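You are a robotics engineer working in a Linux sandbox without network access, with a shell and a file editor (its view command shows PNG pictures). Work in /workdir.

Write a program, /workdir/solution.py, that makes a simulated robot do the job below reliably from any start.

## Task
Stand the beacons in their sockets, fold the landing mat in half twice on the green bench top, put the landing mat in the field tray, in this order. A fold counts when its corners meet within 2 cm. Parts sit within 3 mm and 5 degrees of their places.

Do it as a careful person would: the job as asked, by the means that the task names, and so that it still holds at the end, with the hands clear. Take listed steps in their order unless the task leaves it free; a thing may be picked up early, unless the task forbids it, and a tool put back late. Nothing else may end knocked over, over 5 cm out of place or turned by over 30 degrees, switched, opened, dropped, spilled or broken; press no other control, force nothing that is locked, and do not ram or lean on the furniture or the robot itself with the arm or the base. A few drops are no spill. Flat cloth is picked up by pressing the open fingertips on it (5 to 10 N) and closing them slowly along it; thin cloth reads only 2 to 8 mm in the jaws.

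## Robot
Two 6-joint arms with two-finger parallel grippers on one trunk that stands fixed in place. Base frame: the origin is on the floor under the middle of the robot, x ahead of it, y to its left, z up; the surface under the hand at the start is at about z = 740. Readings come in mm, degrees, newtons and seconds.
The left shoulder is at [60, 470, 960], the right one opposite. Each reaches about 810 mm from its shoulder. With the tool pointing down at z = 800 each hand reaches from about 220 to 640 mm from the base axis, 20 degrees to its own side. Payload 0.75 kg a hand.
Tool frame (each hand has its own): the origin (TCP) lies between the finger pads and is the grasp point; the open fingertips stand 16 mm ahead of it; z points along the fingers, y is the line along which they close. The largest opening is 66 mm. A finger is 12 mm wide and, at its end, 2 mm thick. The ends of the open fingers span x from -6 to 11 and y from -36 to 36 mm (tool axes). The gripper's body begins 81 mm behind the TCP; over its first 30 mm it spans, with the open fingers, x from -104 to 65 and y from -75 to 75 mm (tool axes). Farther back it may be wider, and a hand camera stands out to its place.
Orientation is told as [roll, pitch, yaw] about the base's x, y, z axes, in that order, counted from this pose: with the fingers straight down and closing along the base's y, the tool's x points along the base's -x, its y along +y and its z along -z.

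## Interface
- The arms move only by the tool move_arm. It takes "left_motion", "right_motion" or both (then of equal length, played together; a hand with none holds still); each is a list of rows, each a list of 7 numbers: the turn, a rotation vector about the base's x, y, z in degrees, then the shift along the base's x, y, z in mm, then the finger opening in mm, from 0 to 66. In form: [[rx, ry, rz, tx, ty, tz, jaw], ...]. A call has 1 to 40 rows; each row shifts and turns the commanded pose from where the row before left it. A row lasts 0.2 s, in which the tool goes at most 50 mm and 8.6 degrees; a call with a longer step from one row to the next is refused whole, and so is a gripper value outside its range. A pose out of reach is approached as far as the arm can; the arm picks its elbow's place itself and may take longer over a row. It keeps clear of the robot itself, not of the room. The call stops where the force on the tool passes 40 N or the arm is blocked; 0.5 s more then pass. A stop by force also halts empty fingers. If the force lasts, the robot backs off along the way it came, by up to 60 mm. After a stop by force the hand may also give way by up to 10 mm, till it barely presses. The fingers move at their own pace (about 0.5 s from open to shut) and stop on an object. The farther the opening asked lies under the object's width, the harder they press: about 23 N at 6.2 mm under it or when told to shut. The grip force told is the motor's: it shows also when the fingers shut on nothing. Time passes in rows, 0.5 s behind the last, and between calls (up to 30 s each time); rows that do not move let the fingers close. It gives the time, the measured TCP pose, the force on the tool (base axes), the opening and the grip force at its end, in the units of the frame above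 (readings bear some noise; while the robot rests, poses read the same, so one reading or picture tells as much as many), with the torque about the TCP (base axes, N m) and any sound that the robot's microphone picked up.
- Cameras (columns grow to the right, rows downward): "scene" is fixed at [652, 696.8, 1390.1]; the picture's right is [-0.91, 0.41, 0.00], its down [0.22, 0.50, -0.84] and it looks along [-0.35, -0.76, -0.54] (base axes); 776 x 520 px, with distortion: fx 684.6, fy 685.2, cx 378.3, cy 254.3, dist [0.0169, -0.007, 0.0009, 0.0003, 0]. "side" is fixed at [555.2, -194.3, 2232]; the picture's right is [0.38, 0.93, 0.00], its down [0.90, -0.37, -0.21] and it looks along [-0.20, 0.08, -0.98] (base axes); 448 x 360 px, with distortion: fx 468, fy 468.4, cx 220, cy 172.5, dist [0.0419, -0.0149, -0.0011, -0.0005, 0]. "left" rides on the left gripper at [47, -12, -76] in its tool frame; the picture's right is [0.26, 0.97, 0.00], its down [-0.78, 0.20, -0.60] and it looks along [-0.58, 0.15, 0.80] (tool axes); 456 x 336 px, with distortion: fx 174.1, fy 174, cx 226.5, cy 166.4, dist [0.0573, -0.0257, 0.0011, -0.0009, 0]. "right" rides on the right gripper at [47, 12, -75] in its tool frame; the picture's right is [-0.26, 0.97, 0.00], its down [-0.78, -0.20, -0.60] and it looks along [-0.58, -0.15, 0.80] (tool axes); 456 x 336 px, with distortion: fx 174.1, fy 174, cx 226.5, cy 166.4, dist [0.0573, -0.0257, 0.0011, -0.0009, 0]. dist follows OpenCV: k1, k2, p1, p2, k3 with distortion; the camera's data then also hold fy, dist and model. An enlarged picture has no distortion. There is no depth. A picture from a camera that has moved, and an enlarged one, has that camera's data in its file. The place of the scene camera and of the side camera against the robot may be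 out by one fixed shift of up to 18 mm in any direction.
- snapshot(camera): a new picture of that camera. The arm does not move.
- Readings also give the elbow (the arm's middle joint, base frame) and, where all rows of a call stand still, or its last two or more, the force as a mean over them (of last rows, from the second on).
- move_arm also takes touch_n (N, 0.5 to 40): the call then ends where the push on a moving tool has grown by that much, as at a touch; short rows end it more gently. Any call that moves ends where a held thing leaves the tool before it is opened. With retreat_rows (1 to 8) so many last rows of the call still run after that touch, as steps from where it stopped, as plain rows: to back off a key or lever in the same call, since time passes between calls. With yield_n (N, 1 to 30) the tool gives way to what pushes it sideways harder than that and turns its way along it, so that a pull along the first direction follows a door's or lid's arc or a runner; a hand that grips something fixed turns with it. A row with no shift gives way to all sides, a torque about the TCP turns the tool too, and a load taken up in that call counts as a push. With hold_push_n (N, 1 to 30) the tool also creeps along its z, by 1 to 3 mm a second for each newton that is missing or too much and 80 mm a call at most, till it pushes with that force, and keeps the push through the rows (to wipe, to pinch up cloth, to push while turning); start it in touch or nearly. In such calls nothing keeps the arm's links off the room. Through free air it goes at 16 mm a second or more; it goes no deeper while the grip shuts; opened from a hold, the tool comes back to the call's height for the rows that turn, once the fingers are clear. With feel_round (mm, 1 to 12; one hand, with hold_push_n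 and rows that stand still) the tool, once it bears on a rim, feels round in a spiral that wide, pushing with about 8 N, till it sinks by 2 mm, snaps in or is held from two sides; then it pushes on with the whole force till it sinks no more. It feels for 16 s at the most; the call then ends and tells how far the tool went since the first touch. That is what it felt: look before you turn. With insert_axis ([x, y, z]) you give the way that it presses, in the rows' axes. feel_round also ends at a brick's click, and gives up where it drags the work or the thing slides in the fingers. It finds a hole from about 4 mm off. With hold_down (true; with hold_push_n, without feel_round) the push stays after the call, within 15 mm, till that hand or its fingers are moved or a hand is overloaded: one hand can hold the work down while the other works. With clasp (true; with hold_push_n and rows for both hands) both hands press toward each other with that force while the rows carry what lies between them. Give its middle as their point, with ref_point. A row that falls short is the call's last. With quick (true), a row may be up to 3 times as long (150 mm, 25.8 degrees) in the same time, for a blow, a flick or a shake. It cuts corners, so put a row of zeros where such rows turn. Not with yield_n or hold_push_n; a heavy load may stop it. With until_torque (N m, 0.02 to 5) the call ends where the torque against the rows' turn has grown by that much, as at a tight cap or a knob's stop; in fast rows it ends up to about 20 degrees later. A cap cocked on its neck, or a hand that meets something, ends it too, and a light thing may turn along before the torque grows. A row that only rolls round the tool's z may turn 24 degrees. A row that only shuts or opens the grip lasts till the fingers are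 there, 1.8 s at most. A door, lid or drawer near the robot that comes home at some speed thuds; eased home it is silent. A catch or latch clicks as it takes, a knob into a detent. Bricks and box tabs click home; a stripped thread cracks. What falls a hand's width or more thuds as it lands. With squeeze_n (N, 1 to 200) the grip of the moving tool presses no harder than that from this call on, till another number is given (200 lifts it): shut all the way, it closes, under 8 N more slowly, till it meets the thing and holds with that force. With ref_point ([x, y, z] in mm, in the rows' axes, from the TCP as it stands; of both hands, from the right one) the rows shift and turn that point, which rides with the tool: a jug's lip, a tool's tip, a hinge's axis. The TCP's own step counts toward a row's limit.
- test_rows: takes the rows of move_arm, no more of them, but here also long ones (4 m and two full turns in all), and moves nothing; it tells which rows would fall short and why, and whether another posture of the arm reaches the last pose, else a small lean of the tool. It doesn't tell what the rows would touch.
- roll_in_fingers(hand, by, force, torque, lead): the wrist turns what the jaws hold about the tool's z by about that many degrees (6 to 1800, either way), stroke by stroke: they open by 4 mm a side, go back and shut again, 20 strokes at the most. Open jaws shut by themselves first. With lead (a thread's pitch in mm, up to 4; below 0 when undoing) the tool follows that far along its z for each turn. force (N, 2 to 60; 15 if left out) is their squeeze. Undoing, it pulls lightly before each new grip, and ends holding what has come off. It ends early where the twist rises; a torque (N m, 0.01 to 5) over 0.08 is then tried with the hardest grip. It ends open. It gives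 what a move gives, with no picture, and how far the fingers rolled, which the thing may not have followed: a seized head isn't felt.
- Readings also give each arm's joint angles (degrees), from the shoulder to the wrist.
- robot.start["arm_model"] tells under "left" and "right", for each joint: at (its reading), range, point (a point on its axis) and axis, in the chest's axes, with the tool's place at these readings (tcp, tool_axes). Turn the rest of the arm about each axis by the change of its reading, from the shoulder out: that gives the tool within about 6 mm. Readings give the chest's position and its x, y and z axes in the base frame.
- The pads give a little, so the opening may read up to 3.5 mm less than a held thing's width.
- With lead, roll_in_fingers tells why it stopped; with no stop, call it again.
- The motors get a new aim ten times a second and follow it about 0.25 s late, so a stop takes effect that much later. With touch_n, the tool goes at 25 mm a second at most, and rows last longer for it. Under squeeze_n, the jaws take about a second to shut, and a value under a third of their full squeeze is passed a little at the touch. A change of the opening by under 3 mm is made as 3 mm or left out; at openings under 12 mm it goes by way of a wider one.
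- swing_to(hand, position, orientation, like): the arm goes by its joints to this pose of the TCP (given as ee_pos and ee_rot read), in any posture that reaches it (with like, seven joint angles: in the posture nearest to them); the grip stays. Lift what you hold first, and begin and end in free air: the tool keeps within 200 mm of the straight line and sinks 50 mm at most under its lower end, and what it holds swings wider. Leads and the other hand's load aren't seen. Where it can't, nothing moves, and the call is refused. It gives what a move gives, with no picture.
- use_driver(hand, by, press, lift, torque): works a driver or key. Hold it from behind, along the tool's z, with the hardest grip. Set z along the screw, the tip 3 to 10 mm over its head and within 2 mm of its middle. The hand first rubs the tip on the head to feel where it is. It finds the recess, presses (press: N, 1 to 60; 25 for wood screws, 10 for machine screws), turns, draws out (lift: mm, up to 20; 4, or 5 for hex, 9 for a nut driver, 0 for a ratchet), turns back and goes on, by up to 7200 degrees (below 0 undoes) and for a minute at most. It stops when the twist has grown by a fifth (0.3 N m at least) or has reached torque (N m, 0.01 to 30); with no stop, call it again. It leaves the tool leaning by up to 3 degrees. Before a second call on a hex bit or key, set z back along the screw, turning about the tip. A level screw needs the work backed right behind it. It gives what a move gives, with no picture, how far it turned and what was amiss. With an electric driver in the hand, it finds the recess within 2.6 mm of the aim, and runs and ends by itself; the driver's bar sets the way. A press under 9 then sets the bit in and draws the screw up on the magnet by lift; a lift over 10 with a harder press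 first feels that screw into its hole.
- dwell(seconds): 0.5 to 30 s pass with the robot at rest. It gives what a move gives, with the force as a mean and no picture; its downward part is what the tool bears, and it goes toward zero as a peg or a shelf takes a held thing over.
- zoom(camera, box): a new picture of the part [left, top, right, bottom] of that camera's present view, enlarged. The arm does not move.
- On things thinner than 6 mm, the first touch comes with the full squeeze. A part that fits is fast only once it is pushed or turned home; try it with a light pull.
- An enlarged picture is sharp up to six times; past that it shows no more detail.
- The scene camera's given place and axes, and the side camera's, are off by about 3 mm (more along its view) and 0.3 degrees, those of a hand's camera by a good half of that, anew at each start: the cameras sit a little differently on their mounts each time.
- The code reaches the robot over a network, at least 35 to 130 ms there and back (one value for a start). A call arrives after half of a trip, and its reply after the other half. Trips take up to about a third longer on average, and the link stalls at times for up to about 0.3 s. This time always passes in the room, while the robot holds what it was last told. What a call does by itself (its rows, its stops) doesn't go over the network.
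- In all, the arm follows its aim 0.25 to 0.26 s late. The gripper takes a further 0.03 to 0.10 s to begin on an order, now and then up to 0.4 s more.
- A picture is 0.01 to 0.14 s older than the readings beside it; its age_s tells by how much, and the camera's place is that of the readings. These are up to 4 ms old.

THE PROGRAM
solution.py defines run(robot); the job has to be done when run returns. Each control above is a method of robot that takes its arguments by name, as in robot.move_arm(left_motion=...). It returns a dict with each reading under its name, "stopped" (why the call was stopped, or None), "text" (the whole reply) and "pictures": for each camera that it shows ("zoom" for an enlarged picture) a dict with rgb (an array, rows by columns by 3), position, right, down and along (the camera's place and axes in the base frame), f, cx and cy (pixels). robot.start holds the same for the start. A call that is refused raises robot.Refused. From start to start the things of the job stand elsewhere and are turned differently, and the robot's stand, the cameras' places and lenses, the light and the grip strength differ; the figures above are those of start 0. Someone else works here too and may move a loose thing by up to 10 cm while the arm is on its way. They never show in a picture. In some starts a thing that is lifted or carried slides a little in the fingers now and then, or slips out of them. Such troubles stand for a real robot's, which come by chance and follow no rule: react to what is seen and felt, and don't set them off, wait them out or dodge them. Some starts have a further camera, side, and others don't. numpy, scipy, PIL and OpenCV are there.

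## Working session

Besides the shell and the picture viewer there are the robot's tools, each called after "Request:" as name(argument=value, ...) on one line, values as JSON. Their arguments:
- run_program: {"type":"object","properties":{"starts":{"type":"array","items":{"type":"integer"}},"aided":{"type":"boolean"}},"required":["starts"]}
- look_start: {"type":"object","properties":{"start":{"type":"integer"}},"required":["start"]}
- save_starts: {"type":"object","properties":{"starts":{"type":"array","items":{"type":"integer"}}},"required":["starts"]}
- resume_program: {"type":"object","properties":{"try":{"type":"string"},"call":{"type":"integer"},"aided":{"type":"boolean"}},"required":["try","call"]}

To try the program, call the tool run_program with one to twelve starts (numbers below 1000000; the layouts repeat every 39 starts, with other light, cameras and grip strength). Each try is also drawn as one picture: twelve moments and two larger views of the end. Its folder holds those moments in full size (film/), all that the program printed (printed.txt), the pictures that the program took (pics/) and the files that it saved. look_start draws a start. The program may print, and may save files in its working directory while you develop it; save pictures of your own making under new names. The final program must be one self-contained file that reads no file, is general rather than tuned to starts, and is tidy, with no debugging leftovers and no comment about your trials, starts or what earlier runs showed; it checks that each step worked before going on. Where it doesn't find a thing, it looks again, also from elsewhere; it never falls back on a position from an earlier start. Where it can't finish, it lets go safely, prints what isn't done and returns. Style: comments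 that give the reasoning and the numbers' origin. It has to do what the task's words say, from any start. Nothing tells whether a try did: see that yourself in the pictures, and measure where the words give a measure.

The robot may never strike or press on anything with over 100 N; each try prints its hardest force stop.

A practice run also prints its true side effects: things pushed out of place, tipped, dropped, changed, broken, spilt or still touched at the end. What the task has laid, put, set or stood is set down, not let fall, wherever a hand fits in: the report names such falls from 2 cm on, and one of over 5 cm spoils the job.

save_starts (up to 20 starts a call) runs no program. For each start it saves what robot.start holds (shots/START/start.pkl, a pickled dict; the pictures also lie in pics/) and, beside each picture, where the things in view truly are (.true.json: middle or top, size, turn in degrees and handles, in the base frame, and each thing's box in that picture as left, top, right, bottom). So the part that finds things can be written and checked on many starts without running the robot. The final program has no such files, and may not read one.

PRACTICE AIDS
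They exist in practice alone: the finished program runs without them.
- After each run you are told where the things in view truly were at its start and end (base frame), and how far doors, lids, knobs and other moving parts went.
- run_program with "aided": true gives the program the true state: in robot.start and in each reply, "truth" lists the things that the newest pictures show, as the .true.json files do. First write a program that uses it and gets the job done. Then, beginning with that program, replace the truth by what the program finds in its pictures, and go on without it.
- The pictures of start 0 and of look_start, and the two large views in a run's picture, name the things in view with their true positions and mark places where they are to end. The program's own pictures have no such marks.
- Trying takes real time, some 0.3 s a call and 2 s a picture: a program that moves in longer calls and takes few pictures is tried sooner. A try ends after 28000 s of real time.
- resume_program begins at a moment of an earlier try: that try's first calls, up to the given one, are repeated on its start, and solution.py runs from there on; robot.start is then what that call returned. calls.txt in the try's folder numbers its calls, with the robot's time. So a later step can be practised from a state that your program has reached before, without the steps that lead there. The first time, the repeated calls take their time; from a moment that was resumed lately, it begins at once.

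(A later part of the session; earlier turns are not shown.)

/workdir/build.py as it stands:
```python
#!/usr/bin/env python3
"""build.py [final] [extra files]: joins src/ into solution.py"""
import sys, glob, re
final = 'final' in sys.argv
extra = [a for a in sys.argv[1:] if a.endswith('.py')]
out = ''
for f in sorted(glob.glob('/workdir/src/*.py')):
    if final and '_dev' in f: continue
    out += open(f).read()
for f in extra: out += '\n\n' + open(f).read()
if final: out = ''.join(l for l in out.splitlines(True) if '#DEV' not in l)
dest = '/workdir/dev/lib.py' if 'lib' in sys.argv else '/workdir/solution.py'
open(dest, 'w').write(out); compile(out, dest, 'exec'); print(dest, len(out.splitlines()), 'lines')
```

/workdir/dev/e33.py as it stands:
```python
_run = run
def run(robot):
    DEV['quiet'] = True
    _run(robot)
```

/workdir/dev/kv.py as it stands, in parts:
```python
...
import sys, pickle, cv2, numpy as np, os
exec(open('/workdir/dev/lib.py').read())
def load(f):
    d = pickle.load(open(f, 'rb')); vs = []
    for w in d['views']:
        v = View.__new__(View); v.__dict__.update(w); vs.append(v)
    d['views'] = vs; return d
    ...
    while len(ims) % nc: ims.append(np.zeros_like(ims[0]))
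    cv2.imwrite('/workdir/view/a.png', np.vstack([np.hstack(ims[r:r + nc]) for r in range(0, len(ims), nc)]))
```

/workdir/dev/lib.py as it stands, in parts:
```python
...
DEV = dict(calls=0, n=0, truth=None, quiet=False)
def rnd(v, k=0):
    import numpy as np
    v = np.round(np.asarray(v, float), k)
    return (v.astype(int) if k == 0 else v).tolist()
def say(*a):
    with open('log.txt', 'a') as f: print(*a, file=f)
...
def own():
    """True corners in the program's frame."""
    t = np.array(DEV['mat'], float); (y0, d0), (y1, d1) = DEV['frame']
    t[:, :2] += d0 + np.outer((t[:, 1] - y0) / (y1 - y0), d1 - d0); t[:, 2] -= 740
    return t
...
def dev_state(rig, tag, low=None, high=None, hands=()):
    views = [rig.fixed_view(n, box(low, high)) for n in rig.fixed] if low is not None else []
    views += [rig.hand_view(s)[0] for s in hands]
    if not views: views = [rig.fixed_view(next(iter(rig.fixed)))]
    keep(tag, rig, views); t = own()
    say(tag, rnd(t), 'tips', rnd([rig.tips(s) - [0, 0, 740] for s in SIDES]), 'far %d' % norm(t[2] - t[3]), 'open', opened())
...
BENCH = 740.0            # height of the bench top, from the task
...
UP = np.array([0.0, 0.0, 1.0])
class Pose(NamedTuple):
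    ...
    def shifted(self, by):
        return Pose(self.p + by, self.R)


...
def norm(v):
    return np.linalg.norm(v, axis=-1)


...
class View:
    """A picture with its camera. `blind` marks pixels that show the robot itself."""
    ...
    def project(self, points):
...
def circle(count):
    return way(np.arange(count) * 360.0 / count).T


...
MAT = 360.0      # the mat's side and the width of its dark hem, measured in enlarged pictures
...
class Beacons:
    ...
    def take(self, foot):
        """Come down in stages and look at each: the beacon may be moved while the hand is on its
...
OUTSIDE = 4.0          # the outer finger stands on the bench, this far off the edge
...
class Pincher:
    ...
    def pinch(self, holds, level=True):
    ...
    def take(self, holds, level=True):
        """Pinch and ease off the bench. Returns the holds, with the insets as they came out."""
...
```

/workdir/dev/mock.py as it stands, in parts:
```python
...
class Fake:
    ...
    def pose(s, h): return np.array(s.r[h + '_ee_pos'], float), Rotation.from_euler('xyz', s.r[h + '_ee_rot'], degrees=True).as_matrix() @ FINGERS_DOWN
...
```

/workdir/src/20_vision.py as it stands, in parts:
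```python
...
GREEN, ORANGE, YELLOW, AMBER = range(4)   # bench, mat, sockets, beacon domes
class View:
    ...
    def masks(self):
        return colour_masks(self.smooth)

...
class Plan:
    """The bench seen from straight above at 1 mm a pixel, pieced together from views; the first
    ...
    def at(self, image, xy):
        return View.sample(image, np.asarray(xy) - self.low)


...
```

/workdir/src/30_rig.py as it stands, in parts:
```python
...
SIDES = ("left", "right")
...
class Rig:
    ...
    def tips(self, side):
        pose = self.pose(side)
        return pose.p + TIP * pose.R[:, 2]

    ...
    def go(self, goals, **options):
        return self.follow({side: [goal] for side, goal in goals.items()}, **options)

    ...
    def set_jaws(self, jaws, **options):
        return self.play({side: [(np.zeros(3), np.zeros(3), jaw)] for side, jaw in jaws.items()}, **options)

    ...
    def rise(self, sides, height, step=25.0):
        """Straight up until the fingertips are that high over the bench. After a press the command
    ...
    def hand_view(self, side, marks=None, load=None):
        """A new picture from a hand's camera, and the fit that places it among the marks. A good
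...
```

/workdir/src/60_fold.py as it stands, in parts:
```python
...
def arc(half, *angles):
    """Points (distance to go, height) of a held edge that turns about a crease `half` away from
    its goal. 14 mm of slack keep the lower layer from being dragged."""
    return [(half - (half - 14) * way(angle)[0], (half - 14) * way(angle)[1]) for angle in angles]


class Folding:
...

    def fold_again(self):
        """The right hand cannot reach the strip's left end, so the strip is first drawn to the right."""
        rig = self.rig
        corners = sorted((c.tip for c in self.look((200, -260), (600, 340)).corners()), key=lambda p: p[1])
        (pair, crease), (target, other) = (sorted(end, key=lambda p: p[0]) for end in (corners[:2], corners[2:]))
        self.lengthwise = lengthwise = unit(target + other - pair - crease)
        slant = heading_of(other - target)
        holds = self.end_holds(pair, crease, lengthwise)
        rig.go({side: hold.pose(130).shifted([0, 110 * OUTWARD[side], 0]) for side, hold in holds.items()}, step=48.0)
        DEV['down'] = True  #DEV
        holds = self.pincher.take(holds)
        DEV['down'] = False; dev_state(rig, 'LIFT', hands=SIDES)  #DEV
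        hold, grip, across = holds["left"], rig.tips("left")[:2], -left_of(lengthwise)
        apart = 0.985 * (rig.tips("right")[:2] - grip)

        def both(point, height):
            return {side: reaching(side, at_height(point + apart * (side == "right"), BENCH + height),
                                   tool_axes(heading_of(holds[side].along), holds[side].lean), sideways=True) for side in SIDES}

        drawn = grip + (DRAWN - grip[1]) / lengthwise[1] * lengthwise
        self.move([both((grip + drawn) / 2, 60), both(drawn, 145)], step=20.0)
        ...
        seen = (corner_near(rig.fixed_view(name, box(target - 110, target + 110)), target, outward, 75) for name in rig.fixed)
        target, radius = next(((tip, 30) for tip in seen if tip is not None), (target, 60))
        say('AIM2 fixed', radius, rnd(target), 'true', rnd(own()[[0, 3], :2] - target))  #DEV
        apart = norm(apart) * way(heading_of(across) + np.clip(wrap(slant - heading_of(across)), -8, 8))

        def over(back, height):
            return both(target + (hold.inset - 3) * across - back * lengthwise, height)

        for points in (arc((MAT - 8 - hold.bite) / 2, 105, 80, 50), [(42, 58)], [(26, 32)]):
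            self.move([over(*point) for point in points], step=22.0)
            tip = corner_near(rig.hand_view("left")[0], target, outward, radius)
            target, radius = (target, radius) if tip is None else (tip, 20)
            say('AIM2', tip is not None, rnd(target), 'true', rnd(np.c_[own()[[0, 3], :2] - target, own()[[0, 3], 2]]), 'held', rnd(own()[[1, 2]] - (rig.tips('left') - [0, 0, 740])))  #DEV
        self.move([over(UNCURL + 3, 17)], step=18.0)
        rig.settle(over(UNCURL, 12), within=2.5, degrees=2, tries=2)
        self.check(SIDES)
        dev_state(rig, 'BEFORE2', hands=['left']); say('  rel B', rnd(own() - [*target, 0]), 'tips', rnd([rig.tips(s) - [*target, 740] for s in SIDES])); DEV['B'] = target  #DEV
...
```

```bash
cd /workdir; for r in 042 043 044 045; do for d in runs/${r}_start*; do echo "== $d"; grep -E '^(FOLD1|  DOWN|  SHUT|LIFT|DRAWN|F2=)' $d/log.txt | head -6 | cut -c1-190; done; done | head -230
```

```text
== runs/042_start1
FOLD1 err [6, 1, 3] [0, 1, 0] open 0.42
  DOWN [[26, 304, 10], [-18, -22, 2], [-23, -21, 0], [19, 302, 7]] tips [329, -77, 0] spread 329
  SHUT 13.5 [[20, 272, 10], [-16, -15, 11], [-18, -8, 6], [12, 269, 9]] tips [333, -51, 0] spread 289
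DRAWN [[307, 14, 9], [303, -188, 174], [305, -190, 169], [295, 5, 9]] tips [[323, -189, 161], [434, -188, 155]] far 252 open 0.26
F2= [[-4, 6, 7], [13, 11, 4], [4, -2, 6], [-13, -14, 9]] at [302, 6] spread 36 flat 36 open 0.2
  DOWN [[-79, 118, 7], [-61, 122, 4], [-69, 113, 3], [-87, 97, 8]] tips [376, -105, 5] spread 36
== runs/042_start11
FOLD1 err [3, 2, 2] [1, 9, 1] open 0.43
  DOWN [[-4, 325, 2], [-15, -16, 1], [-22, -25, 0], [-8, 323, 0]] tips [316, -96, 0] spread 351
  SHUT 2.1 [[-18, 289, 2], [-16, 2, 9], [-20, 3, 1], [-26, 286, 1]] tips [322, -96, 1] spread 288
DRAWN [[292, 45, 2], [310, -182, 147], [304, -186, 138], [286, 38, 0]] tips [[321, -183, 135], [436, -166, 151]] far 263 open 0.29
F2= [[-3, 0, 1], [10, 10, 11], [1, -3, 6], [-8, -7, 0]] at [293, 33] spread 27 flat 25 open 0.19
  DOWN [[-82, 114, 1], [-67, 124, 11], [-76, 110, 7], [-85, 106, 0]] tips [371, -80, -2] spread 28
== runs/042_start14
FOLD1 err [-10, 2, -3] [7, 13, 1] open 0.42
  DOWN [[-9, 310, 0], [-17, -19, 1], [-25, -31, 0], [1, 307, 1]] tips [326, -89, 0] spread 341
  SHUT 1.9 [[-21, 281, 0], [-9, -4, 4], [-23, 1, 1], [-19, 270, 1]] tips [330, -90, 1] spread 285
DRAWN [[289, 42, 0], [318, -190, 139], [304, -188, 140], [303, 38, 3]] tips [[329, -183, 138], [436, -174, 151]] far 264 open 0.3
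F2= [[-8, 10, 0], [11, 1, 5], [-4, -5, 3], [2, -5, 0]] at [298, 38] spread 22 flat 21 open 0.2
  DOWN [[-79, 124, 0], [-60, 116, 5], [-75, 108, 3], [-68, 109, 0]] tips [369, -75, 2] spread 21
== runs/042_start16
FOLD1 err [-10, -5, 8] [3, -1, 0] open 0.42
  DOWN [[-30, 321, 9], [-20, -28, 0], [-23, -26, 0], [-21, 325, 0]] tips [337, -91, 0] spread 353
  SHUT 2.1 [[-45, 279, 6], [-13, -4, 1], [-19, -4, 1], [-30, 286, 0]] tips [340, -63, 0] spread 290
DRAWN [[270, 9, 0], [333, -198, 170], [327, -198, 170], [296, 20, 1]] tips [[348, -190, 168], [457, -163, 154]] far 277 open 0.28
F2= [[-14, 4, 3], [5, -3, 14], [-4, -11, 12], [13, 10, 0]] at [280, 0] spread 30 flat 28 open 0.19
  DOWN [[-100, 114, 2], [-80, 106, 14], [-90, 99, 14], [-74, 119, 0]] tips [367, -107, 1] spread 29
== runs/042_start17
FOLD1 err [3, -7, 4] [3, -7, 0] open 0.42
  DOWN [[6, 313, 1], [-32, -27, 1], [-30, -21, 0], [0, 320, 0]] tips [344, -92, 0] spread 348
  SHUT 1.8 [[4, 279, 1], [-20, -14, 0], [-26, -1, 0], [-2, 286, 0]] tips [347, -62, 0] spread 301
DRAWN [[332, 20, 1], [328, -205, 163], [397, -224, 70], [351, 55, 6]] tips [[342, -187, 167], [456, -167, 155]] far 289 open 0.27
F2= [[-48, 7, 1], [-25, 17, 2], [108, -68, 29], [-36, 43, 0]] at [375, -4] spread 184 flat 182 open 0.18
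  DOWN [[-100, 68, 1], [-74, 72, 5], [63, -3, 24], [-83, 104, 0]] tips [423, -64, -1] spread 183
== runs/042_start19
FOLD1 err [8, 2, -3] [-1, -3, 0] open 0.43
  DOWN [[-3, 325, 7], [-21, -29, 0], [-21, -26, 0], [-11, 322, 11]] tips [339, -89, 0] spread 355
  SHUT 1.8 [[-6, 291, 9], [-18, 4, 0], [-18, 5, 0], [-13, 288, 14]] tips [341, -59, -1] spread 287
DRAWN [[313, 16, 0], [334, -200, 165], [348, -214, 118], [325, 34, 4]] tips [[348, -190, 172], [467, -165, 157]] far 274 open 0.27
F2= [[-12, 29, 0], [-22, 14, 12], [23, -88, 16], [12, 44, 4]] at [318, -14] spread 133 flat 133 open 0.2
  DOWN [[-85, 113, 0], [-95, 97, 13], [-50, -3, 8], [-61, 129, 4]] tips [391, -98, 1] spread 133
== runs/042_start20
FOLD1 err [-10, 12, 8] [-12, 2, 3] open 0.41
  DOWN [[67, 310, 8], [-34, -18, 4], [-22, -21, 0], [76, 298, 0]] tips [334, -40, 0] spread 344
  SHUT 1.9 [[52, 278, 8], [-25, -8, 5], [-13, -7, 1], [64, 265, 0]] tips [343, -13, 0] spread 297
DRAWN [[346, 33, 1], [288, -199, 153], [309, -209, 114], [369, 52, 1]] tips [[309, -187, 153], [420, -178, 158]] far 290 open 0.28
F2= [[-10, 19, 1], [-9, 10, 19], [3, -64, 19], [16, 36, 0]] at [347, 3] spread 102 flat 100 open 0.18
  DOWN [[-59, 117, 2], [-57, 109, 19], [-46, 31, 10], [-35, 133, 0]] tips [397, -94, -2] spread 103
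== runs/042_start24
FOLD1 err [1, 0, 2] [4, -1, 1] open 0.43
  DOWN [[0, 319, 8], [-22, -23, 1], [-22, -23, 0], [-2, 316, 7]] tips [326, -94, 0] spread 343
  SHUT 2.1 [[-15, 283, 5], [-11, 1, 2], [-17, -1, 6], [-17, 279, 3]] tips [332, -93, 1] spread 284
DRAWN [[304, 35, 2], [326, -189, 145], [398, -218, 74], [313, 37, 1]] tips [[331, -185, 141], [453, -164, 153]] far 278 open 0.29
F2= [[-18, 24, 0], [0, 26, 13], [21, -70, 14], [-2, 21, 0]] at [316, 11] spread 103 flat 102 open 0.19
  DOWN [[-90, 112, 0], [-73, 114, 14], [-50, 17, 7], [-75, 109, 0]] tips [389, -74, -1] spread 103
== runs/042_start3
FOLD1 err [3, -10, 1] [11, 1, -2] open 0.45
  DOWN [[21, 307, 1], [-17, -28, 1], [-27, -30, 0], [17, 317, 0]] tips [309, -107, 0] spread 349
  SHUT 2.0 [[4, 271, 1], [-15, -2, 3], [-7, -21, 0], [-3, 278, 0]] tips [313, -106, 1] spread 299
DRAWN [[297, 24, 1], [294, -193, 152], [299, -212, 151], [289, 27, 0]] tips [[308, -188, 155], [429, -186, 151]] far 283 open 0.28
F2= [[4, 6, 1], [3, -2, 7], [1, -9, 17], [-9, 4, 0]] at [297, 13] spread 24 flat 16 open 0.19
  DOWN [[-69, 113, 1], [-72, 106, 6], [-73, 101, 17], [-84, 112, 2]] tips [373, -93, 2] spread 22
== runs/042_start33
FOLD1 err [7, 5, 0] [1, -4, 4] open 0.41
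  DOWN [[-6, 317, 0], [-21, -26, 2], [-25, -21, 0], [-13, 312, 0]] tips [331, -89, 0] spread 344
  SHUT 2.2 [[-16, 284, 1], [-19, 1, 3], [-21, 2, 0], [-21, 284, 0]] tips [336, -89, 0] spread 283
DRAWN [[310, 44, 0], [319, -185, 145], [316, -186, 142], [303, 38, 0]] tips [[337, -184, 136], [445, -169, 153]] far 265 open 0.28
F2= [[-4, 1, 0], [13, 4, 6], [3, 3, 9], [-11, -9, 0]] at [313, 35] spread 28 flat 27 open 0.19
  DOWN [[-74, 109, 0], [-56, 112, 6], [-66, 110, 8], [-80, 99, 0]] tips [382, -72, 2] spread 28
== runs/042_start6
FOLD1 err [-20, 12, 3] [3, 6, 6] open 0.39
  DOWN [[14, 281, 1], [-37, -19, 10], [-36, -28, 0], [34, 269, 0]] tips [346, -81, 0] spread 313
  SHUT 2.2 [[9, 259, 0], [-24, -4, 22], [-21, -16, 0], [26, 239, 0]] tips [347, -80, 0] spread 277
DRAWN [[348, 20, 2], [310, -177, 159], [310, -202, 145], [362, 4, 0]] tips [[335, -183, 138], [436, -180, 155]] far 257 open 0.24
F2= [[-10, 8, 1], [9, 20, 6], [-1, -5, 22], [3, -23, 0]] at [354, 15] spread 44 flat 43 open 0.17
  DOWN [[-61, 114, 0], [-39, 128, 5], [-53, 101, 21], [-47, 81, 0]] tips [405, -87, -1] spread 48
== runs/042_start7
FOLD1 err [25, 8, 0] [-20, 9, 0] open 0.41
  DOWN [[-19, 295, 1], [-15, -41, 0], [0, -50, 0], [-46, 285, 1]] tips [349, -66, 0] spread 345
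  SHUT 1.9 [[-15, 267, 2], [-12, -17, 0], [-3, -17, 0], [-42, 255, 2]] tips [348, -41, 1] spread 284
DRAWN [[351, 35, 3], [340, -207, 146], [354, -203, 147], [326, 15, 6]] tips [[361, -186, 147], [475, -175, 153]] far 261 open 0.28
F2= [[3, 12, 0], [1, 0, 9], [13, -3, 16], [-16, -9, 3]] at [340, 8] spread 32 flat 30 open 0.19
  DOWN [[-73, 110, 0], [-81, 98, 10], [-70, 95, 16], [-97, 87, 2]] tips [422, -88, -1] spread 33
== runs/043_start1
FOLD1 err [-1, -12, -1] [1, 9, -17] open 0.4
  DOWN [[-11, 275, 4], [-20, -19, 1], [-21, -25, 18], [-10, 287, 5]] tips [361, -86, 0] spread 313
  SHUT 2.4 [[-18, 252, 3], [-20, -5, 1], [-31, -17, 0], [-18, 259, 4]] tips [365, -85, 1] spread 277
LIFT [[353, 164, 3], [345, -91, 21], [334, -102, 18], [350, 170, 4]] tips [[364, -85, 21], [466, -85, 17]] far 272 open 0.32
DRAWN [[347, 8, 4], [346, -194, 147], [335, -205, 148], [341, 5, 6]] tips [[368, -187, 140], [469, -172, 154]] far 253 open 0.24
F2= [[3, 6, 1], [6, 5, 8], [-5, -2, 20], [-3, -9, 2]] at [342, 3] spread 22 flat 17 open 0.17
== runs/043_start11
== runs/043_start14
FOLD1 err [-6, -8, 7] [3, 6, 1] open 0.44
  DOWN [[-25, 303, 6], [-18, -29, 5], [-23, -32, 0], [-20, 309, 0]] tips [334, -88, 0] spread 341
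  SHUT 1.9 [[-22, 267, 5], [-27, -1, 21], [-21, -4, 20], [-26, 260, 0]] tips [339, -89, 1] spread 272
LIFT [[315, 177, 6], [312, -92, 40], [317, -95, 40], [310, 170, 0]] tips [[340, -90, 21], [459, -85, 20]] far 267 open 0.34
DRAWN [[323, 17, 1], [318, -185, 185], [324, -188, 185], [296, -4, 0]] tips [[346, -189, 170], [466, -166, 151]] far 262 open 0.25
F2= [[23, 17, 1], [-12, -3, 1], [-8, -3, 10], [-3, -12, 0]] at [298, -6] spread 40 flat 40 open 0.19
== runs/043_start16
FOLD1 err [5, -9, 9] [12, 11, 9] open 0.43
  DOWN [[13, 311, 9], [-9, -7, 16], [-24, -21, 8], [3, 318, 1]] tips [335, -82, 0] spread 341
  SHUT 20.3 [[-5, 297, 9], [-11, -10, 16], [-21, -16, 12], [-16, 305, 1]] tips [343, -90, 3] spread 321
LIFT [[340, 201, 10], [330, -93, 31], [322, -93, 24], [331, 210, 2]] tips [[342, -89, 16], [449, -78, 16]] far 303 open 0.38
DRAWN [[330, 43, 9], [327, -182, 148], [318, -187, 142], [325, 55, 1]] tips [[341, -183, 137], [449, -161, 152]] far 279 open 0.29
F2= [[6, 2, 1], [8, 12, 7], [-4, -11, 4], [-10, -3, 0]] at [332, 41] spread 25 flat 25 open 0.2
== runs/043_start17
FOLD1 err [-6, -6, 14] [4, 6, 2] open 0.4
  DOWN [[2, 307, 16], [-17, -27, 1], [-25, -32, 0], [5, 312, 3]] tips [343, -88, 0] spread 346
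  SHUT 1.8 [[2, 267, 13], [11, -16, 15], [-21, -11, 0], [4, 271, 1]] tips [346, -87, 0] spread 288
LIFT [[345, 182, 11], [359, -101, 27], [326, -102, 0], [349, 186, 1]] tips [[346, -88, 20], [455, -91, 18]] far 288 open 0.34
DRAWN [[325, 17, 6], [363, -200, 163], [415, -213, 64], [346, 33, 0]] tips [[347, -187, 146], [458, -176, 152]] far 262 open 0.27
F2= [[-31, 9, 17], [30, 20, 18], [8, -53, 25], [-6, 25, 0]] at [352, 1] spread 82 flat 79 open 0.19
== runs/043_start19
FOLD1 err [-1, -10, 10] [-2, 8, 10] open 0.44
  DOWN [[16, 304, 10], [-29, -17, 11], [-27, -26, 0], [14, 311, 2]] tips [321, -92, 0] spread 340
  SHUT 1.8 [[7, 265, 12], [-24, 2, 17], [-19, 3, 0], [-2, 264, 3]] tips [327, -91, 0] spread 265
LIFT [[335, 176, 11], [303, -88, 36], [308, -94, 0], [327, 175, 4]] tips [[326, -89, 16], [440, -96, 18]] far 269 open 0.34
DRAWN [[324, 30, 5], [299, -181, 161], [387, -200, 67], [321, 29, 0]] tips [[321, -186, 145], [438, -177, 155]] far 248 open 0.28
F2= [[0, 4, 5], [-1, 12, 3], [2, -15, 15], [-1, -2, 0]] at [321, 24] spread 30 flat 27 open 0.19
== runs/043_start20
FOLD1 err [6, -7, -14] [8, -1, 1] open 0.42
  DOWN [[16, 303, 14], [-22, -32, 0], [-29, -29, 0], [9, 305, 28]] tips [335, -91, 0] spread 339
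  SHUT 1.9 [[28, 267, 13], [-10, -14, 0], [-19, -13, 0], [17, 267, 27]] tips [337, -89, 0] spread 285
LIFT [[365, 177, 14], [320, -98, 10], [326, -106, 0], [356, 176, 29]] tips [[338, -88, 19], [450, -91, 19]] far 285 open 0.35
DRAWN [[341, 25, 10], [319, -203, 137], [420, -193, 64], [329, 28, 19]] tips [[334, -185, 136], [451, -174, 153]] far 242 open 0.28
F2= [[-8, 20, 9], [0, 16, 16], [26, -59, 9], [-19, 22, 6]] at [338, -2] spread 93 flat 93 open 0.18
== runs/043_start24
FOLD1 err [5, 3, 9] [3, 5, 1] open 0.43
  DOWN [[4, 324, 9], [-27, -19, 0], [-26, -24, 0], [-2, 319, 0]] tips [333, -98, 0] spread 349
  SHUT 2.1 [[-17, 287, 8], [-23, 3, 12], [-18, 2, 0], [-23, 281, 2]] tips [339, -97, 1] spread 285
LIFT [[326, 181, 8], [316, -98, 35], [320, -100, 22], [319, 175, 3]] tips [[339, -101, 24], [454, -90, 20]] far 275 open 0.35
DRAWN [[313, 21, 5], [319, -184, 167], [323, -191, 156], [304, 8, 1]] tips [[340, -185, 154], [455, -160, 153]] far 252 open 0.25
F2= [[-3, 0, 5], [8, 19, 14], [4, -7, 18], [-9, -13, 2]] at [306, 10] spread 38 flat 36 open 0.19
== runs/043_start3
FOLD1 err [4, -1, 1] [4, 5, 1] open 0.45
  DOWN [[-4, 312, 0], [-21, -24, 0], [-20, -31, 0], [-10, 311, 0]] tips [334, -84, 0] spread 343
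  SHUT 2.0 [[-13, 282, 2], [-13, -1, 11], [-19, 0, 0], [-24, 272, 10]] tips [337, -83, 0] spread 283
LIFT [[326, 195, 2], [325, -86, 35], [318, -88, 22], [315, 183, 12]] tips [[337, -86, 25], [457, -85, 17]] far 271 open 0.36
DRAWN [[316, 43, 1], [327, -181, 141], [321, -188, 131], [305, 26, 8]] tips [[338, -182, 132], [459, -166, 154]] far 247 open 0.29
F2= [[1, 8, 0], [7, 9, 17], [1, -2, 16], [-9, -15, 11]] at [317, 39] spread 29 flat 29 open 0.19
== runs/043_start33
FOLD1 err [17, 0, -7] [45, -8, 2] open 0.39
  DOWN [[2, 288, 2], [3, -37, 2], [-40, -29, 14], [-16, 288, 9]] tips [363, -89, 0] spread 326
  SHUT 1.7 [[6, 256, 4], [10, -56, 0], [-37, -4, 17], [-11, 256, 8]] tips [368, -90, 0] spread 313
LIFT [[374, 165, 6], [374, -145, 27], [331, -95, 39], [356, 163, 11]] tips [[368, -89, 20], [463, -105, 17]] far 261 open 0.34
DRAWN [[354, 18, 7], [377, -225, 166], [330, -184, 158], [336, 14, 7]] tips [[367, -184, 137], [464, -187, 153]] far 249 open 0.26
F2= [[8, -10, 6], [30, 29, 7], [-12, -1, 23], [-26, -19, 7]] at [356, 25] spread 74 flat 74 open 0.18
== runs/043_start6
FOLD1 err [-2, -8, 10] [12, 3, 1] open 0.41
  DOWN [[13, 298, 10], [-13, -23, 1], [-26, -27, 0], [12, 303, 0]] tips [333, -85, 0] spread 332
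  SHUT 1.9 [[30, 271, 9], [-4, -6, 44], [-20, -2, 20], [23, 269, 1]] tips [338, -87, 0] spread 281
LIFT [[369, 182, 10], [333, -91, 59], [316, -87, 35], [359, 179, 3]] tips [[335, -84, 15], [455, -89, 19]] far 271 open 0.31
DRAWN [[344, 25, 8], [330, -178, 192], [312, -185, 170], [332, 12, 7]] tips [[333, -189, 147], [451, -172, 153]] far 256 open 0.23
F2= [[-10, -4, 7], [32, 27, 6], [-1, -1, 6], [-21, -22, 1]] at [348, 17] spread 72 flat 72 open 0.2
== runs/043_start7
FOLD1 err [-8, -11, -4] [12, 10, -13] open 0.43
  DOWN [[-22, 303, 2], [-25, -20, 1], [-36, -29, 15], [-15, 310, 4]] tips [356, -93, 0] spread 341
  SHUT 1.9 [[-45, 281, 6], [-14, -11, 1], [-30, -29, 10], [-46, 276, 6]] tips [368, -106, 1] spread 310
LIFT [[329, 174, 6], [354, -111, 7], [345, -137, 9], [326, 168, 7]] tips [[368, -103, 16], [467, -89, 20]] far 305 open 0.35
DRAWN [[322, 33, 1], [352, -197, 140], [449, -217, 79], [336, 38, 0]] tips [[371, -185, 146], [468, -158, 148]] far 290 open 0.28
F2= [[-34, 24, 0], [-7, 16, 13], [56, -63, 23], [-16, 22, 2]] at [347, 7] spread 127 flat 125 open 0.18
== runs/044_start1
FOLD1 err [-11, -15, 4] [4, -3, 1] open 0.43
  DOWN [[-17, 303, 5], [-23, -26, 1], [-23, -23, 0], [-8, 316, 1]] tips [326, -84, 0] spread 342
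  SHUT 2.7 [[-25, 280, 5], [-15, -4, 7], [-20, -4, 1], [-24, 279, 0]] tips [331, -85, 0] spread 284
LIFT [[314, 196, 5], [316, -90, 24], [310, -90, 18], [314, 193, 1]] tips [[330, -86, 17], [443, -83, 17]] far 283 open 0.36
DRAWN [[301, 43, 4], [314, -187, 142], [308, -190, 137], [301, 38, 0]] tips [[330, -185, 134], [447, -167, 153]] far 265 open 0.29
F2= [[-2, 0, 7], [8, 12, 12], [2, -1, 13], [-8, -12, 1]] at [311, 41] spread 31 flat 29 open 0.2
== runs/044_start11
FOLD1 err [-3, -18, 7] [4, 4, 1] open 0.44
  DOWN [[31, 309, 14], [-28, -16, 2], [-30, -22, 2], [30, 319, 8]] tips [308, -90, 0] spread 346
  SHUT 54.0 [[26, 305, 14], [-27, -20, 4], [-30, -25, 3], [24, 314, 8]] tips [310, -89, 0] spread 343
LIFT [[338, 192, 15], [295, -87, 32], [286, -128, 6], [334, 195, 11]] tips [[310, -89, 17], [427, -100, 18]] far 326 open 0.39
DRAWN [[331, 47, 9], [290, -180, 149], [301, -243, 126], [326, 49, 1]] tips [[303, -184, 137], [420, -183, 153]] far 319 open 0.31
F2= [[-8, 27, 4], [4, 32, 20], [16, -80, 10], [-11, 20, 0]] at [339, 7] spread 113 flat 113 open 0.18
== runs/044_start14
FOLD1 err [-8, -11, 7] [15, -9, 0] open 0.44
== runs/044_start16
FOLD1 err [-7, -15, 6] [17, -3, 0] open 0.42
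  DOWN [[12, 303, 16], [-6, -25, 0], [-22, -21, 0], [18, 317, 12]] tips [325, -103, 0] spread 343
  SHUT 1.8 [[-7, 275, 14], [8, -23, 38], [-18, -2, 1], [-2, 286, 8]] tips [330, -105, 0] spread 310
LIFT [[328, 169, 12], [338, -125, 56], [312, -107, 18], [334, 179, 7]] tips [[329, -105, 17], [447, -108, 17]] far 286 open 0.37
DRAWN [[317, 33, 12], [332, -167, 170], [308, -192, 138], [320, 43, 1]] tips [[328, -186, 138], [444, -176, 151]] far 271 open 0.3
F2= [[-10, -11, 9], [26, 34, 12], [-5, -13, 12], [-10, -9, 0]] at [327, 40] spread 58 flat 58 open 0.21
== runs/044_start17
FOLD1 err [1, -8, 11] [-4, 4, 8] open 0.42
  DOWN [[-9, 302, 10], [-27, -22, 1], [-25, -27, 0], [-8, 309, 0]] tips [342, -90, 0] spread 337
  SHUT 2.4 [[-24, 268, 5], [-24, 2, 3], [-21, -7, 0], [-24, 275, 0]] tips [344, -90, 0] spread 282
LIFT [[330, 175, 5], [321, -89, 25], [324, -96, 14], [331, 180, 0]] tips [[344, -90, 20], [453, -87, 18]] far 275 open 0.35
DRAWN [[300, -4, 5], [328, -189, 174], [331, -201, 170], [303, -1, 1]] tips [[350, -187, 165], [457, -169, 152]] far 262 open 0.25
F2= [[4, 7, 1], [-5, -1, 8], [-4, -11, 17], [6, 4, 0]] at [295, -12] spread 25 flat 20 open 0.19
== runs/044_start19
FOLD1 err [8, -8, 5] [3, -6, 0] open 0.44
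  DOWN [[35, 307, 21], [-21, -30, 2], [-21, -27, 0], [27, 315, 13]] tips [299, -108, 0] spread 349
  SHUT 2.1 [[20, 273, 15], [-3, -6, 0], [-14, 4, 0], [13, 280, 13]] tips [302, -105, 0] spread 286
LIFT [[328, 160, 25], [300, -109, 16], [288, -101, 21], [321, 170, 13]] tips [[302, -105, 21], [427, -109, 19]] far 272 open 0.35
DRAWN [[287, 17, 9], [298, -198, 155], [286, -190, 158], [283, 19, 3]] tips [[299, -189, 157], [424, -174, 152]] far 260 open 0.27
F2= [[0, -2, 0], [15, 13, 25], [-3, -5, 12], [-12, -7, 0]] at [294, 21] spread 42 flat 34 open 0.2
== runs/044_start20
FOLD1 err [0, -12, 4] [8, -5, 2] open 0.44
  DOWN [[-21, 310, 14], [-21, -21, 0], [-26, -17, 0], [-23, 321, 8]] tips [348, -95, 0] spread 342
  SHUT 1.9 [[-39, 273, 12], [-21, 0, 17], [-24, -4, 8], [-40, 282, 5]] tips [353, -94, 1] spread 286
LIFT [[321, 177, 13], [334, -94, 34], [329, -99, 24], [319, 185, 6]] tips [[353, -94, 18], [466, -76, 19]] far 285 open 0.34
DRAWN [[320, 23, 13], [340, -179, 153], [334, -191, 146], [318, 27, 8]] tips [[355, -183, 135], [470, -151, 154]] far 257 open 0.27
F2= [[3, -7, 4], [5, 13, 6], [0, 3, 13], [-7, -10, 5]] at [324, 26] spread 26 flat 26 open 0.2
== runs/044_start24
FOLD1 err [3, -12, 4] [-5, 5, 1] open 0.44
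== runs/044_start3
FOLD1 err [-4, -16, -2] [10, 2, -7] open 0.38
  DOWN [[13, 282, 10], [-16, -22, 2], [-30, -23, 0], [15, 295, 12]] tips [323, -78, 0] spread 321
  SHUT 45.5 [[6, 275, 8], [-18, -24, 7], [-25, -30, 2], [9, 288, 11]] tips [326, -77, 0] spread 320
LIFT [[331, 178, 7], [308, -77, 28], [318, -122, 11], [329, 188, 11]] tips [[326, -74, 16], [441, -85, 18]] far 310 open 0.35
DRAWN [[320, 13, 6], [302, -186, 152], [415, -264, 89], [319, 15, 7]] tips [[319, -185, 141], [437, -182, 158]] far 306 open 0.25
F2= [[-10, 28, 7], [-3, 29, 17], [25, -80, 24], [-11, 23, 7]] at [328, -15] spread 115 flat 114 open 0.17
== runs/044_start33
FOLD1 err [9, -18, 5] [5, 0, 2] open 0.4
  DOWN [[19, 301, 5], [-43, -26, 0], [-48, -25, 0], [10, 317, 1]] tips [345, -114, 0] spread 347
  SHUT 45.4 [[13, 292, 5], [-40, -21, 1], [-40, -25, 0], [3, 308, 1]] tips [346, -114, 0] spread 336
LIFT [[359, 154, 5], [313, -113, 23], [315, -131, 5], [350, 170, 1]] tips [[347, -111, 15], [429, -122, 18]] far 303 open 0.34
DRAWN [[342, 28, 4], [304, -188, 151], [395, -237, 73], [341, 48, 1]] tips [[338, -186, 139], [423, -183, 152]] far 299 open 0.27
F2= [[-27, 17, 3], [-18, 40, 8], [70, -88, 39], [-26, 32, 2]] at [362, 11] spread 157 flat 154 open 0.17
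== runs/044_start6
FOLD1 err [-6, -20, 10] [4, -4, 2] open 0.41
  DOWN [[36, 298, 10], [-20, -30, 0], [-27, -20, 0], [41, 316, 0]] tips [314, -86, 0] spread 352
  SHUT 1.9 [[34, 266, 11], [-13, 2, 0], [-20, 3, 0], [35, 286, 0]] tips [316, -84, 0] spread 289
LIFT [[356, 178, 11], [303, -83, 19], [296, -81, 20], [359, 197, 0]] tips [[315, -84, 20], [432, -82, 20]] far 286 open 0.32
DRAWN [[339, 22, 13], [290, -184, 136], [282, -182, 136], [344, 40, 0]] tips [[304, -182, 135], [419, -170, 154]] far 267 open 0.25
F2= [[-9, -4, 12], [11, -4, 7], [4, -2, 6], [-7, 10, 0]] at [349, 22] spread 24 flat 23 open 0.17
== runs/044_start7
```

```bash
cd /workdir; ./build.py lib; cat dev/kv.py; ls runs/043_start17/*.pkl runs/045_start195/*.pkl; cat > dev/lv.py <<'EOF'
import sys, glob, pickle, numpy as np, cv2
exec(open('/workdir/dev/lib.py').read())
tag, idx, ncols, width = sys.argv[1], int(sys.argv[2]), int(sys.argv[3]), int(sys.argv[4])
ims = []
for r in sys.argv[5:]:
    for f in sorted(glob.glob('/workdir/runs/%s*/k*_%s.pkl' % (r, tag))):
        d = pickle.load(open(f, 'rb')); v = View.__new__(View); v.__dict__.update(d['views'][idx])
        im = np.clip(v.rgb, 0, 255).astype(np.uint8).copy(); t = d['own'] + [0, 0, 740]
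        for k, c in ((1, (0, 0, 255)), (2, (255, 0, 255))):
            u = v.project(t[k][None])[0]; cv2.circle(im, (int(u[0]), int(u[1])), 4, c, 1)
        rel = t[2] - d['tips']['left']
        im = cv2.resize(im, (width, width * im.shape[0] // im.shape[1]), interpolation=cv2.INTER_AREA)
        cv2.putText(im, '%s %s' % (f.split('/')[3].replace('_start', '/'), rnd(rel)), (3, 14), 0, 0.45, (255, 255, 255), 1)
        ims.append(im)
while len(ims) % ncols: ims.append(ims[0] * 0)
cv2.imwrite('/workdir/view/a.png', np.vstack([np.hstack(ims[i:i + ncols]) for i in range(0, len(ims), ncols)])[..., ::-1])
EOF
python3 dev/lv.py LIFT 0 4 456 043
```

```text
/workdir/dev/lib.py 1867 lines
#!/usr/bin/env python3
"""kv.py ncols width view_index pkl... -> view/a.png (view_index may be a comma list; pN = plan of view N)"""
import sys, pickle, cv2, numpy as np, os
exec(open('/workdir/dev/lib.py').read())
def load(f):
    d = pickle.load(open(f, 'rb')); vs = []
    for w in d['views']:
        v = View.__new__(View); v.__dict__.update(w); vs.append(v)
    d['views'] = vs; return d
if __name__ == '__main__':
    nc, w, idx = int(sys.argv[1]), int(sys.argv[2]), sys.argv[3].split(','); ims = []
    for f in sys.argv[4:]:
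        d = load(f)
        for i in idx:
            if i[0] == 'p':
                v = d['views'][int(i[1:])]; o = d['own'][:, :2]; c = (o.min(0) + o.max(0)) / 2; h = np.array([max(130, np.ptp(o[:, 0]) / 2 + 50), max(130, np.ptp(o[:, 1]) / 2 + 40)])
                if 'fold1' in f: c[0] += 70
                if 'fold2' in f or 'gath' in f or 'end' in f: c += [60, -60]
                P = Plan([v], c - h, c + h); im = np.clip(P.rgb, 0, 255).astype(np.uint8)
                for k, p in enumerate(o): cv2.circle(im, tuple(int(x) for x in p - P.low), 2, [(0, 0, 255), (0, 255, 255), (255, 0, 255), (255, 255, 0)][k], -1)
                im = np.ascontiguousarray(im.transpose(1, 0, 2)[::-1, ::-1])
            else: im = d['views'][int(i)].rgb
            im = cv2.resize(im[..., ::-1], (w, int(im.shape[0] * w / im.shape[1])), interpolation=cv2.INTER_AREA if w < im.shape[1] else cv2.INTER_CUBIC)
            cv2.putText(im, f.split('/')[-2].split('start')[-1] + ' ' + os.path.basename(f)[:-4], (3, 14), 0, 0.45, (0, 255, 255), 1); ims.append(im)
    H = max(i.shape[0] for i in ims); ims = [np.pad(i, ((0, H - i.shape[0]), (0, 0), (0, 0))) for i in ims]
    while len(ims) % nc: ims.append(np.zeros_like(ims[0]))
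    cv2.imwrite('/workdir/view/a.png', np.vstack([np.hstack(ims[r:r + nc]) for r in range(0, len(ims), nc)]))
runs/043_start17/k01_BRUSH.pkl
runs/043_start17/k02_HALF.pkl
runs/043_start17/k03_BEFORE.pkl
runs/043_start17/k04_F1.pkl
runs/043_start17/k05_PINCH.pkl
runs/043_start17/k06_LIFT.pkl
runs/043_start17/k07_DRAWN.pkl
runs/043_start17/k08_BEFORE2.pkl
runs/043_start17/k09_F2.pkl
runs/043_start17/k10_LDOWN.pkl
runs/043_start17/k11_LSHUT.pkl
runs/043_start17/k12_L1.pkl
runs/043_start17/k13_TAKEN.pkl
runs/043_start17/k14_RIM.pkl
runs/043_start17/k15_THERE.pkl
runs/043_start17/k16_IN.pkl
runs/043_start17/k17_LDOWN.pkl
runs/043_start17/k18_LSHUT.pkl
runs/043_start17/k19_L2.pkl
runs/045_start195/k01_BRUSH.pkl
runs/045_start195/k02_HALF.pkl
runs/045_start195/k03_BEFORE.pkl
runs/045_start195/k04_F1.pkl
runs/045_start195/k05_LIFT.pkl
runs/045_start195/k06_DRAWN.pkl
runs/045_start195/k07_BEFORE2.pkl
runs/045_start195/k08_F2.pkl
```

View /workdir/view/a.png

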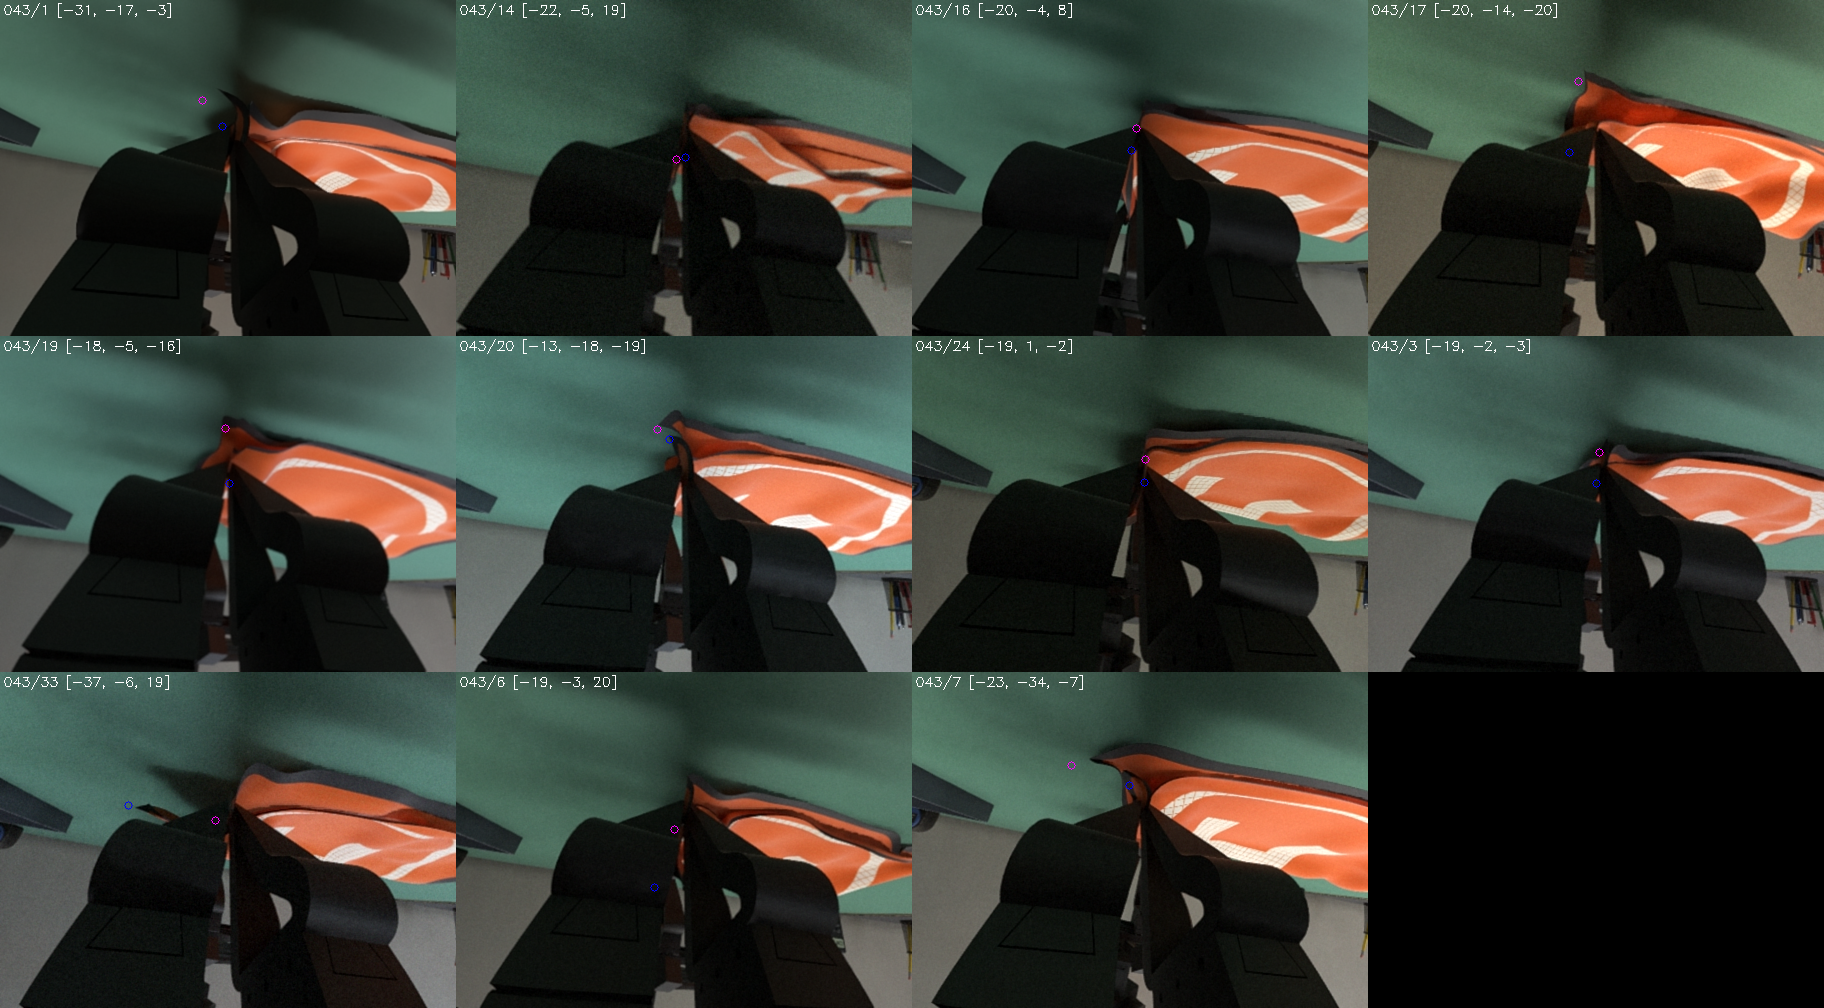

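```bash
cd /workdir; python3 dev/lv.py DRAWN 2 4 456 042 043; cp view/a.png view/b.png; python3 dev/lv.py DRAWN 3 4 456 042 043; cp view/a.png view/c.png
```

```text
Traceback (most recent call last):
  File "/workdir/dev/lv.py", line 7, in <module>
    d = pickle.load(open(f, 'rb')); v = View.__new__(View); v.__dict__.update(d['views'][idx])
                                                                              ~~~~~~~~~~^^^^^
IndexError: list index out of range
Traceback (most recent call last):
  File "/workdir/dev/lv.py", line 7, in <module>
    d = pickle.load(open(f, 'rb')); v = View.__new__(View); v.__dict__.update(d['views'][idx])
                                                                              ~~~~~~~~~~^^^^^
IndexError: list index out of range
```

```bash
cd /workdir; cp src/60_fold.py dev/old_60_046.py; python3 - <<'EOF'
s=open('src/60_fold.py').read()
s=s.replace('''        DEV['down'] = True  #DEV
        holds = self.pincher.take(holds)
        DEV['down'] = False; dev_state(rig, 'LIFT', hands=SIDES)  #DEV
        hold, grip,''','''        holds, bite = self.take_end(holds)
        hold, grip,''')
s=s.replace("arc((MAT - 8 - hold.bite) / 2, 105, 80, 50)","arc((MAT - 8 - bite) / 2, 105, 80, 50)")
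s=s.replace('''    def fold_again(self):
''','''    def left_behind(self, hold):
        """Whether cloth still lies on the bench under the left hand's lifted pinch."""
        rig = self.rig
        under = rig.tips("left")[:2]
        plan = Plan([rig.hand_view("left")[0]], under - 80, under + 80)
        patch = [under + a * hold.along + b * hold.inward for a in range(-20, 31, 2) for b in range(-24, 1, 2)]
        share = plan.at(plan.masks[ORANGE], patch).mean()
        dev_state(rig, 'LIFT', hands=SIDES); d = own()[[1, 2]] - (rig.tips('left') - [0, 0, 740]); say('UNDER %.2f' % share, rnd(d))  #DEV
        return norm(d[1]) > 40 and d[1, 2] < -22  #DEV
        return share > 0.2

    def take_end(self, holds):
        """Pinch the strip's end. Returns the holds and the length that the left one has taken up."""
        rig = self.rig
        DEV['down'] = True  #DEV
        holds = self.pincher.take(holds)
        bite = holds["left"].bite
        for _ in range(2):
            rig.rise(SIDES, 48, 15.0)
            if not self.left_behind(holds["left"]):
                break
            rig.go({side: rig.pose(side).shifted((BENCH + 8 - rig.tips(side)[2]) * UP) for side in SIDES}, step=15.0)
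            rig.set_jaws({"left": 14})
            hold = holds["left"]
            hold = hold._replace(tip=rig.tips("left")[:2] - hold.inset * hold.along, inset=24.0, jaws=52.0, outside=OUTSIDE)
            say('REPINCH')  #DEV
            holds.update(self.pincher.take({"left": hold}))
            bite += hold.bite / 2
        DEV['down'] = False  #DEV
        return holds, bite

    def fold_again(self):
''')
open('src/60_fold.py','w').write(s)
EOF
sed -n 1,140p src/20_vision.py | grep -n "def \|class " ; sed -n '/^class Plan/,/^def /p' src/20_vision.py | head -60; ./build.py dev/e33.py; timeout 300 python3 dev/mock.py 2>&1 | tail -5; grep -E "UNDER|REPINCH" /tmp/mock/log.txt
```

```text
8:class View:
11:    def __init__(self, picture, name=""):
22:    def correct(self, R, shift, pivot):
27:    def project(self, points):
37:    def rays(self, uv):
42:    def on_plane(self, uv, z=BENCH):
46:    def inside(self, uv, margin=2):
49:    def sees(self, points):
54:    def sample(image, uv):
62:    def smooth(self):
66:    def masks(self):
70:    def levels(self):
75:    def edges_along(self, colour, uv, normal, reach):
92:def log_ratios(rgb):
98:def balanced(rgb):
107:def colour_masks(rgb):
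117:def finger_shadow(view, pose, opening):
131:def arm_shadow(view, balls):
class Plan:
    """The bench seen from straight above at 1 mm a pixel, pieced together from views; the first
    view that shows a place paints it."""

    def __init__(self, views, low, high, z=BENCH + 1):
        self.low = np.floor(low)
        x, y = np.meshgrid(*(np.arange(a, b) for a, b in zip(self.low, high)))
        points = np.dstack([x, y, np.full(x.shape, z)])
        self.rgb, self.known = np.zeros(points.shape, np.float32), np.zeros(x.shape, bool)
        for view in views:
            uv = view.project(points)
            new = view.inside(uv) & (view.sample(view.blind, uv) == 0) & ~self.known
            self.rgb[new] = view.sample(view.smooth, uv)[new]
            self.known |= new
        self.masks = [mask & self.known for mask in colour_masks(self.rgb)]

    def at(self, image, xy):
        return View.sample(image, np.asarray(xy) - self.low)


def disc(radius):
/workdir/solution.py 1902 lines
Done: the beacons stand, and the folded mat lies in the tray.
UNDER 0.81 [[-26, -30, -48], [-26, -30, -48]]
REPINCH
UNDER 0.51 [[-26, -22, -48], [-26, -22, -48]]
REPINCH
```

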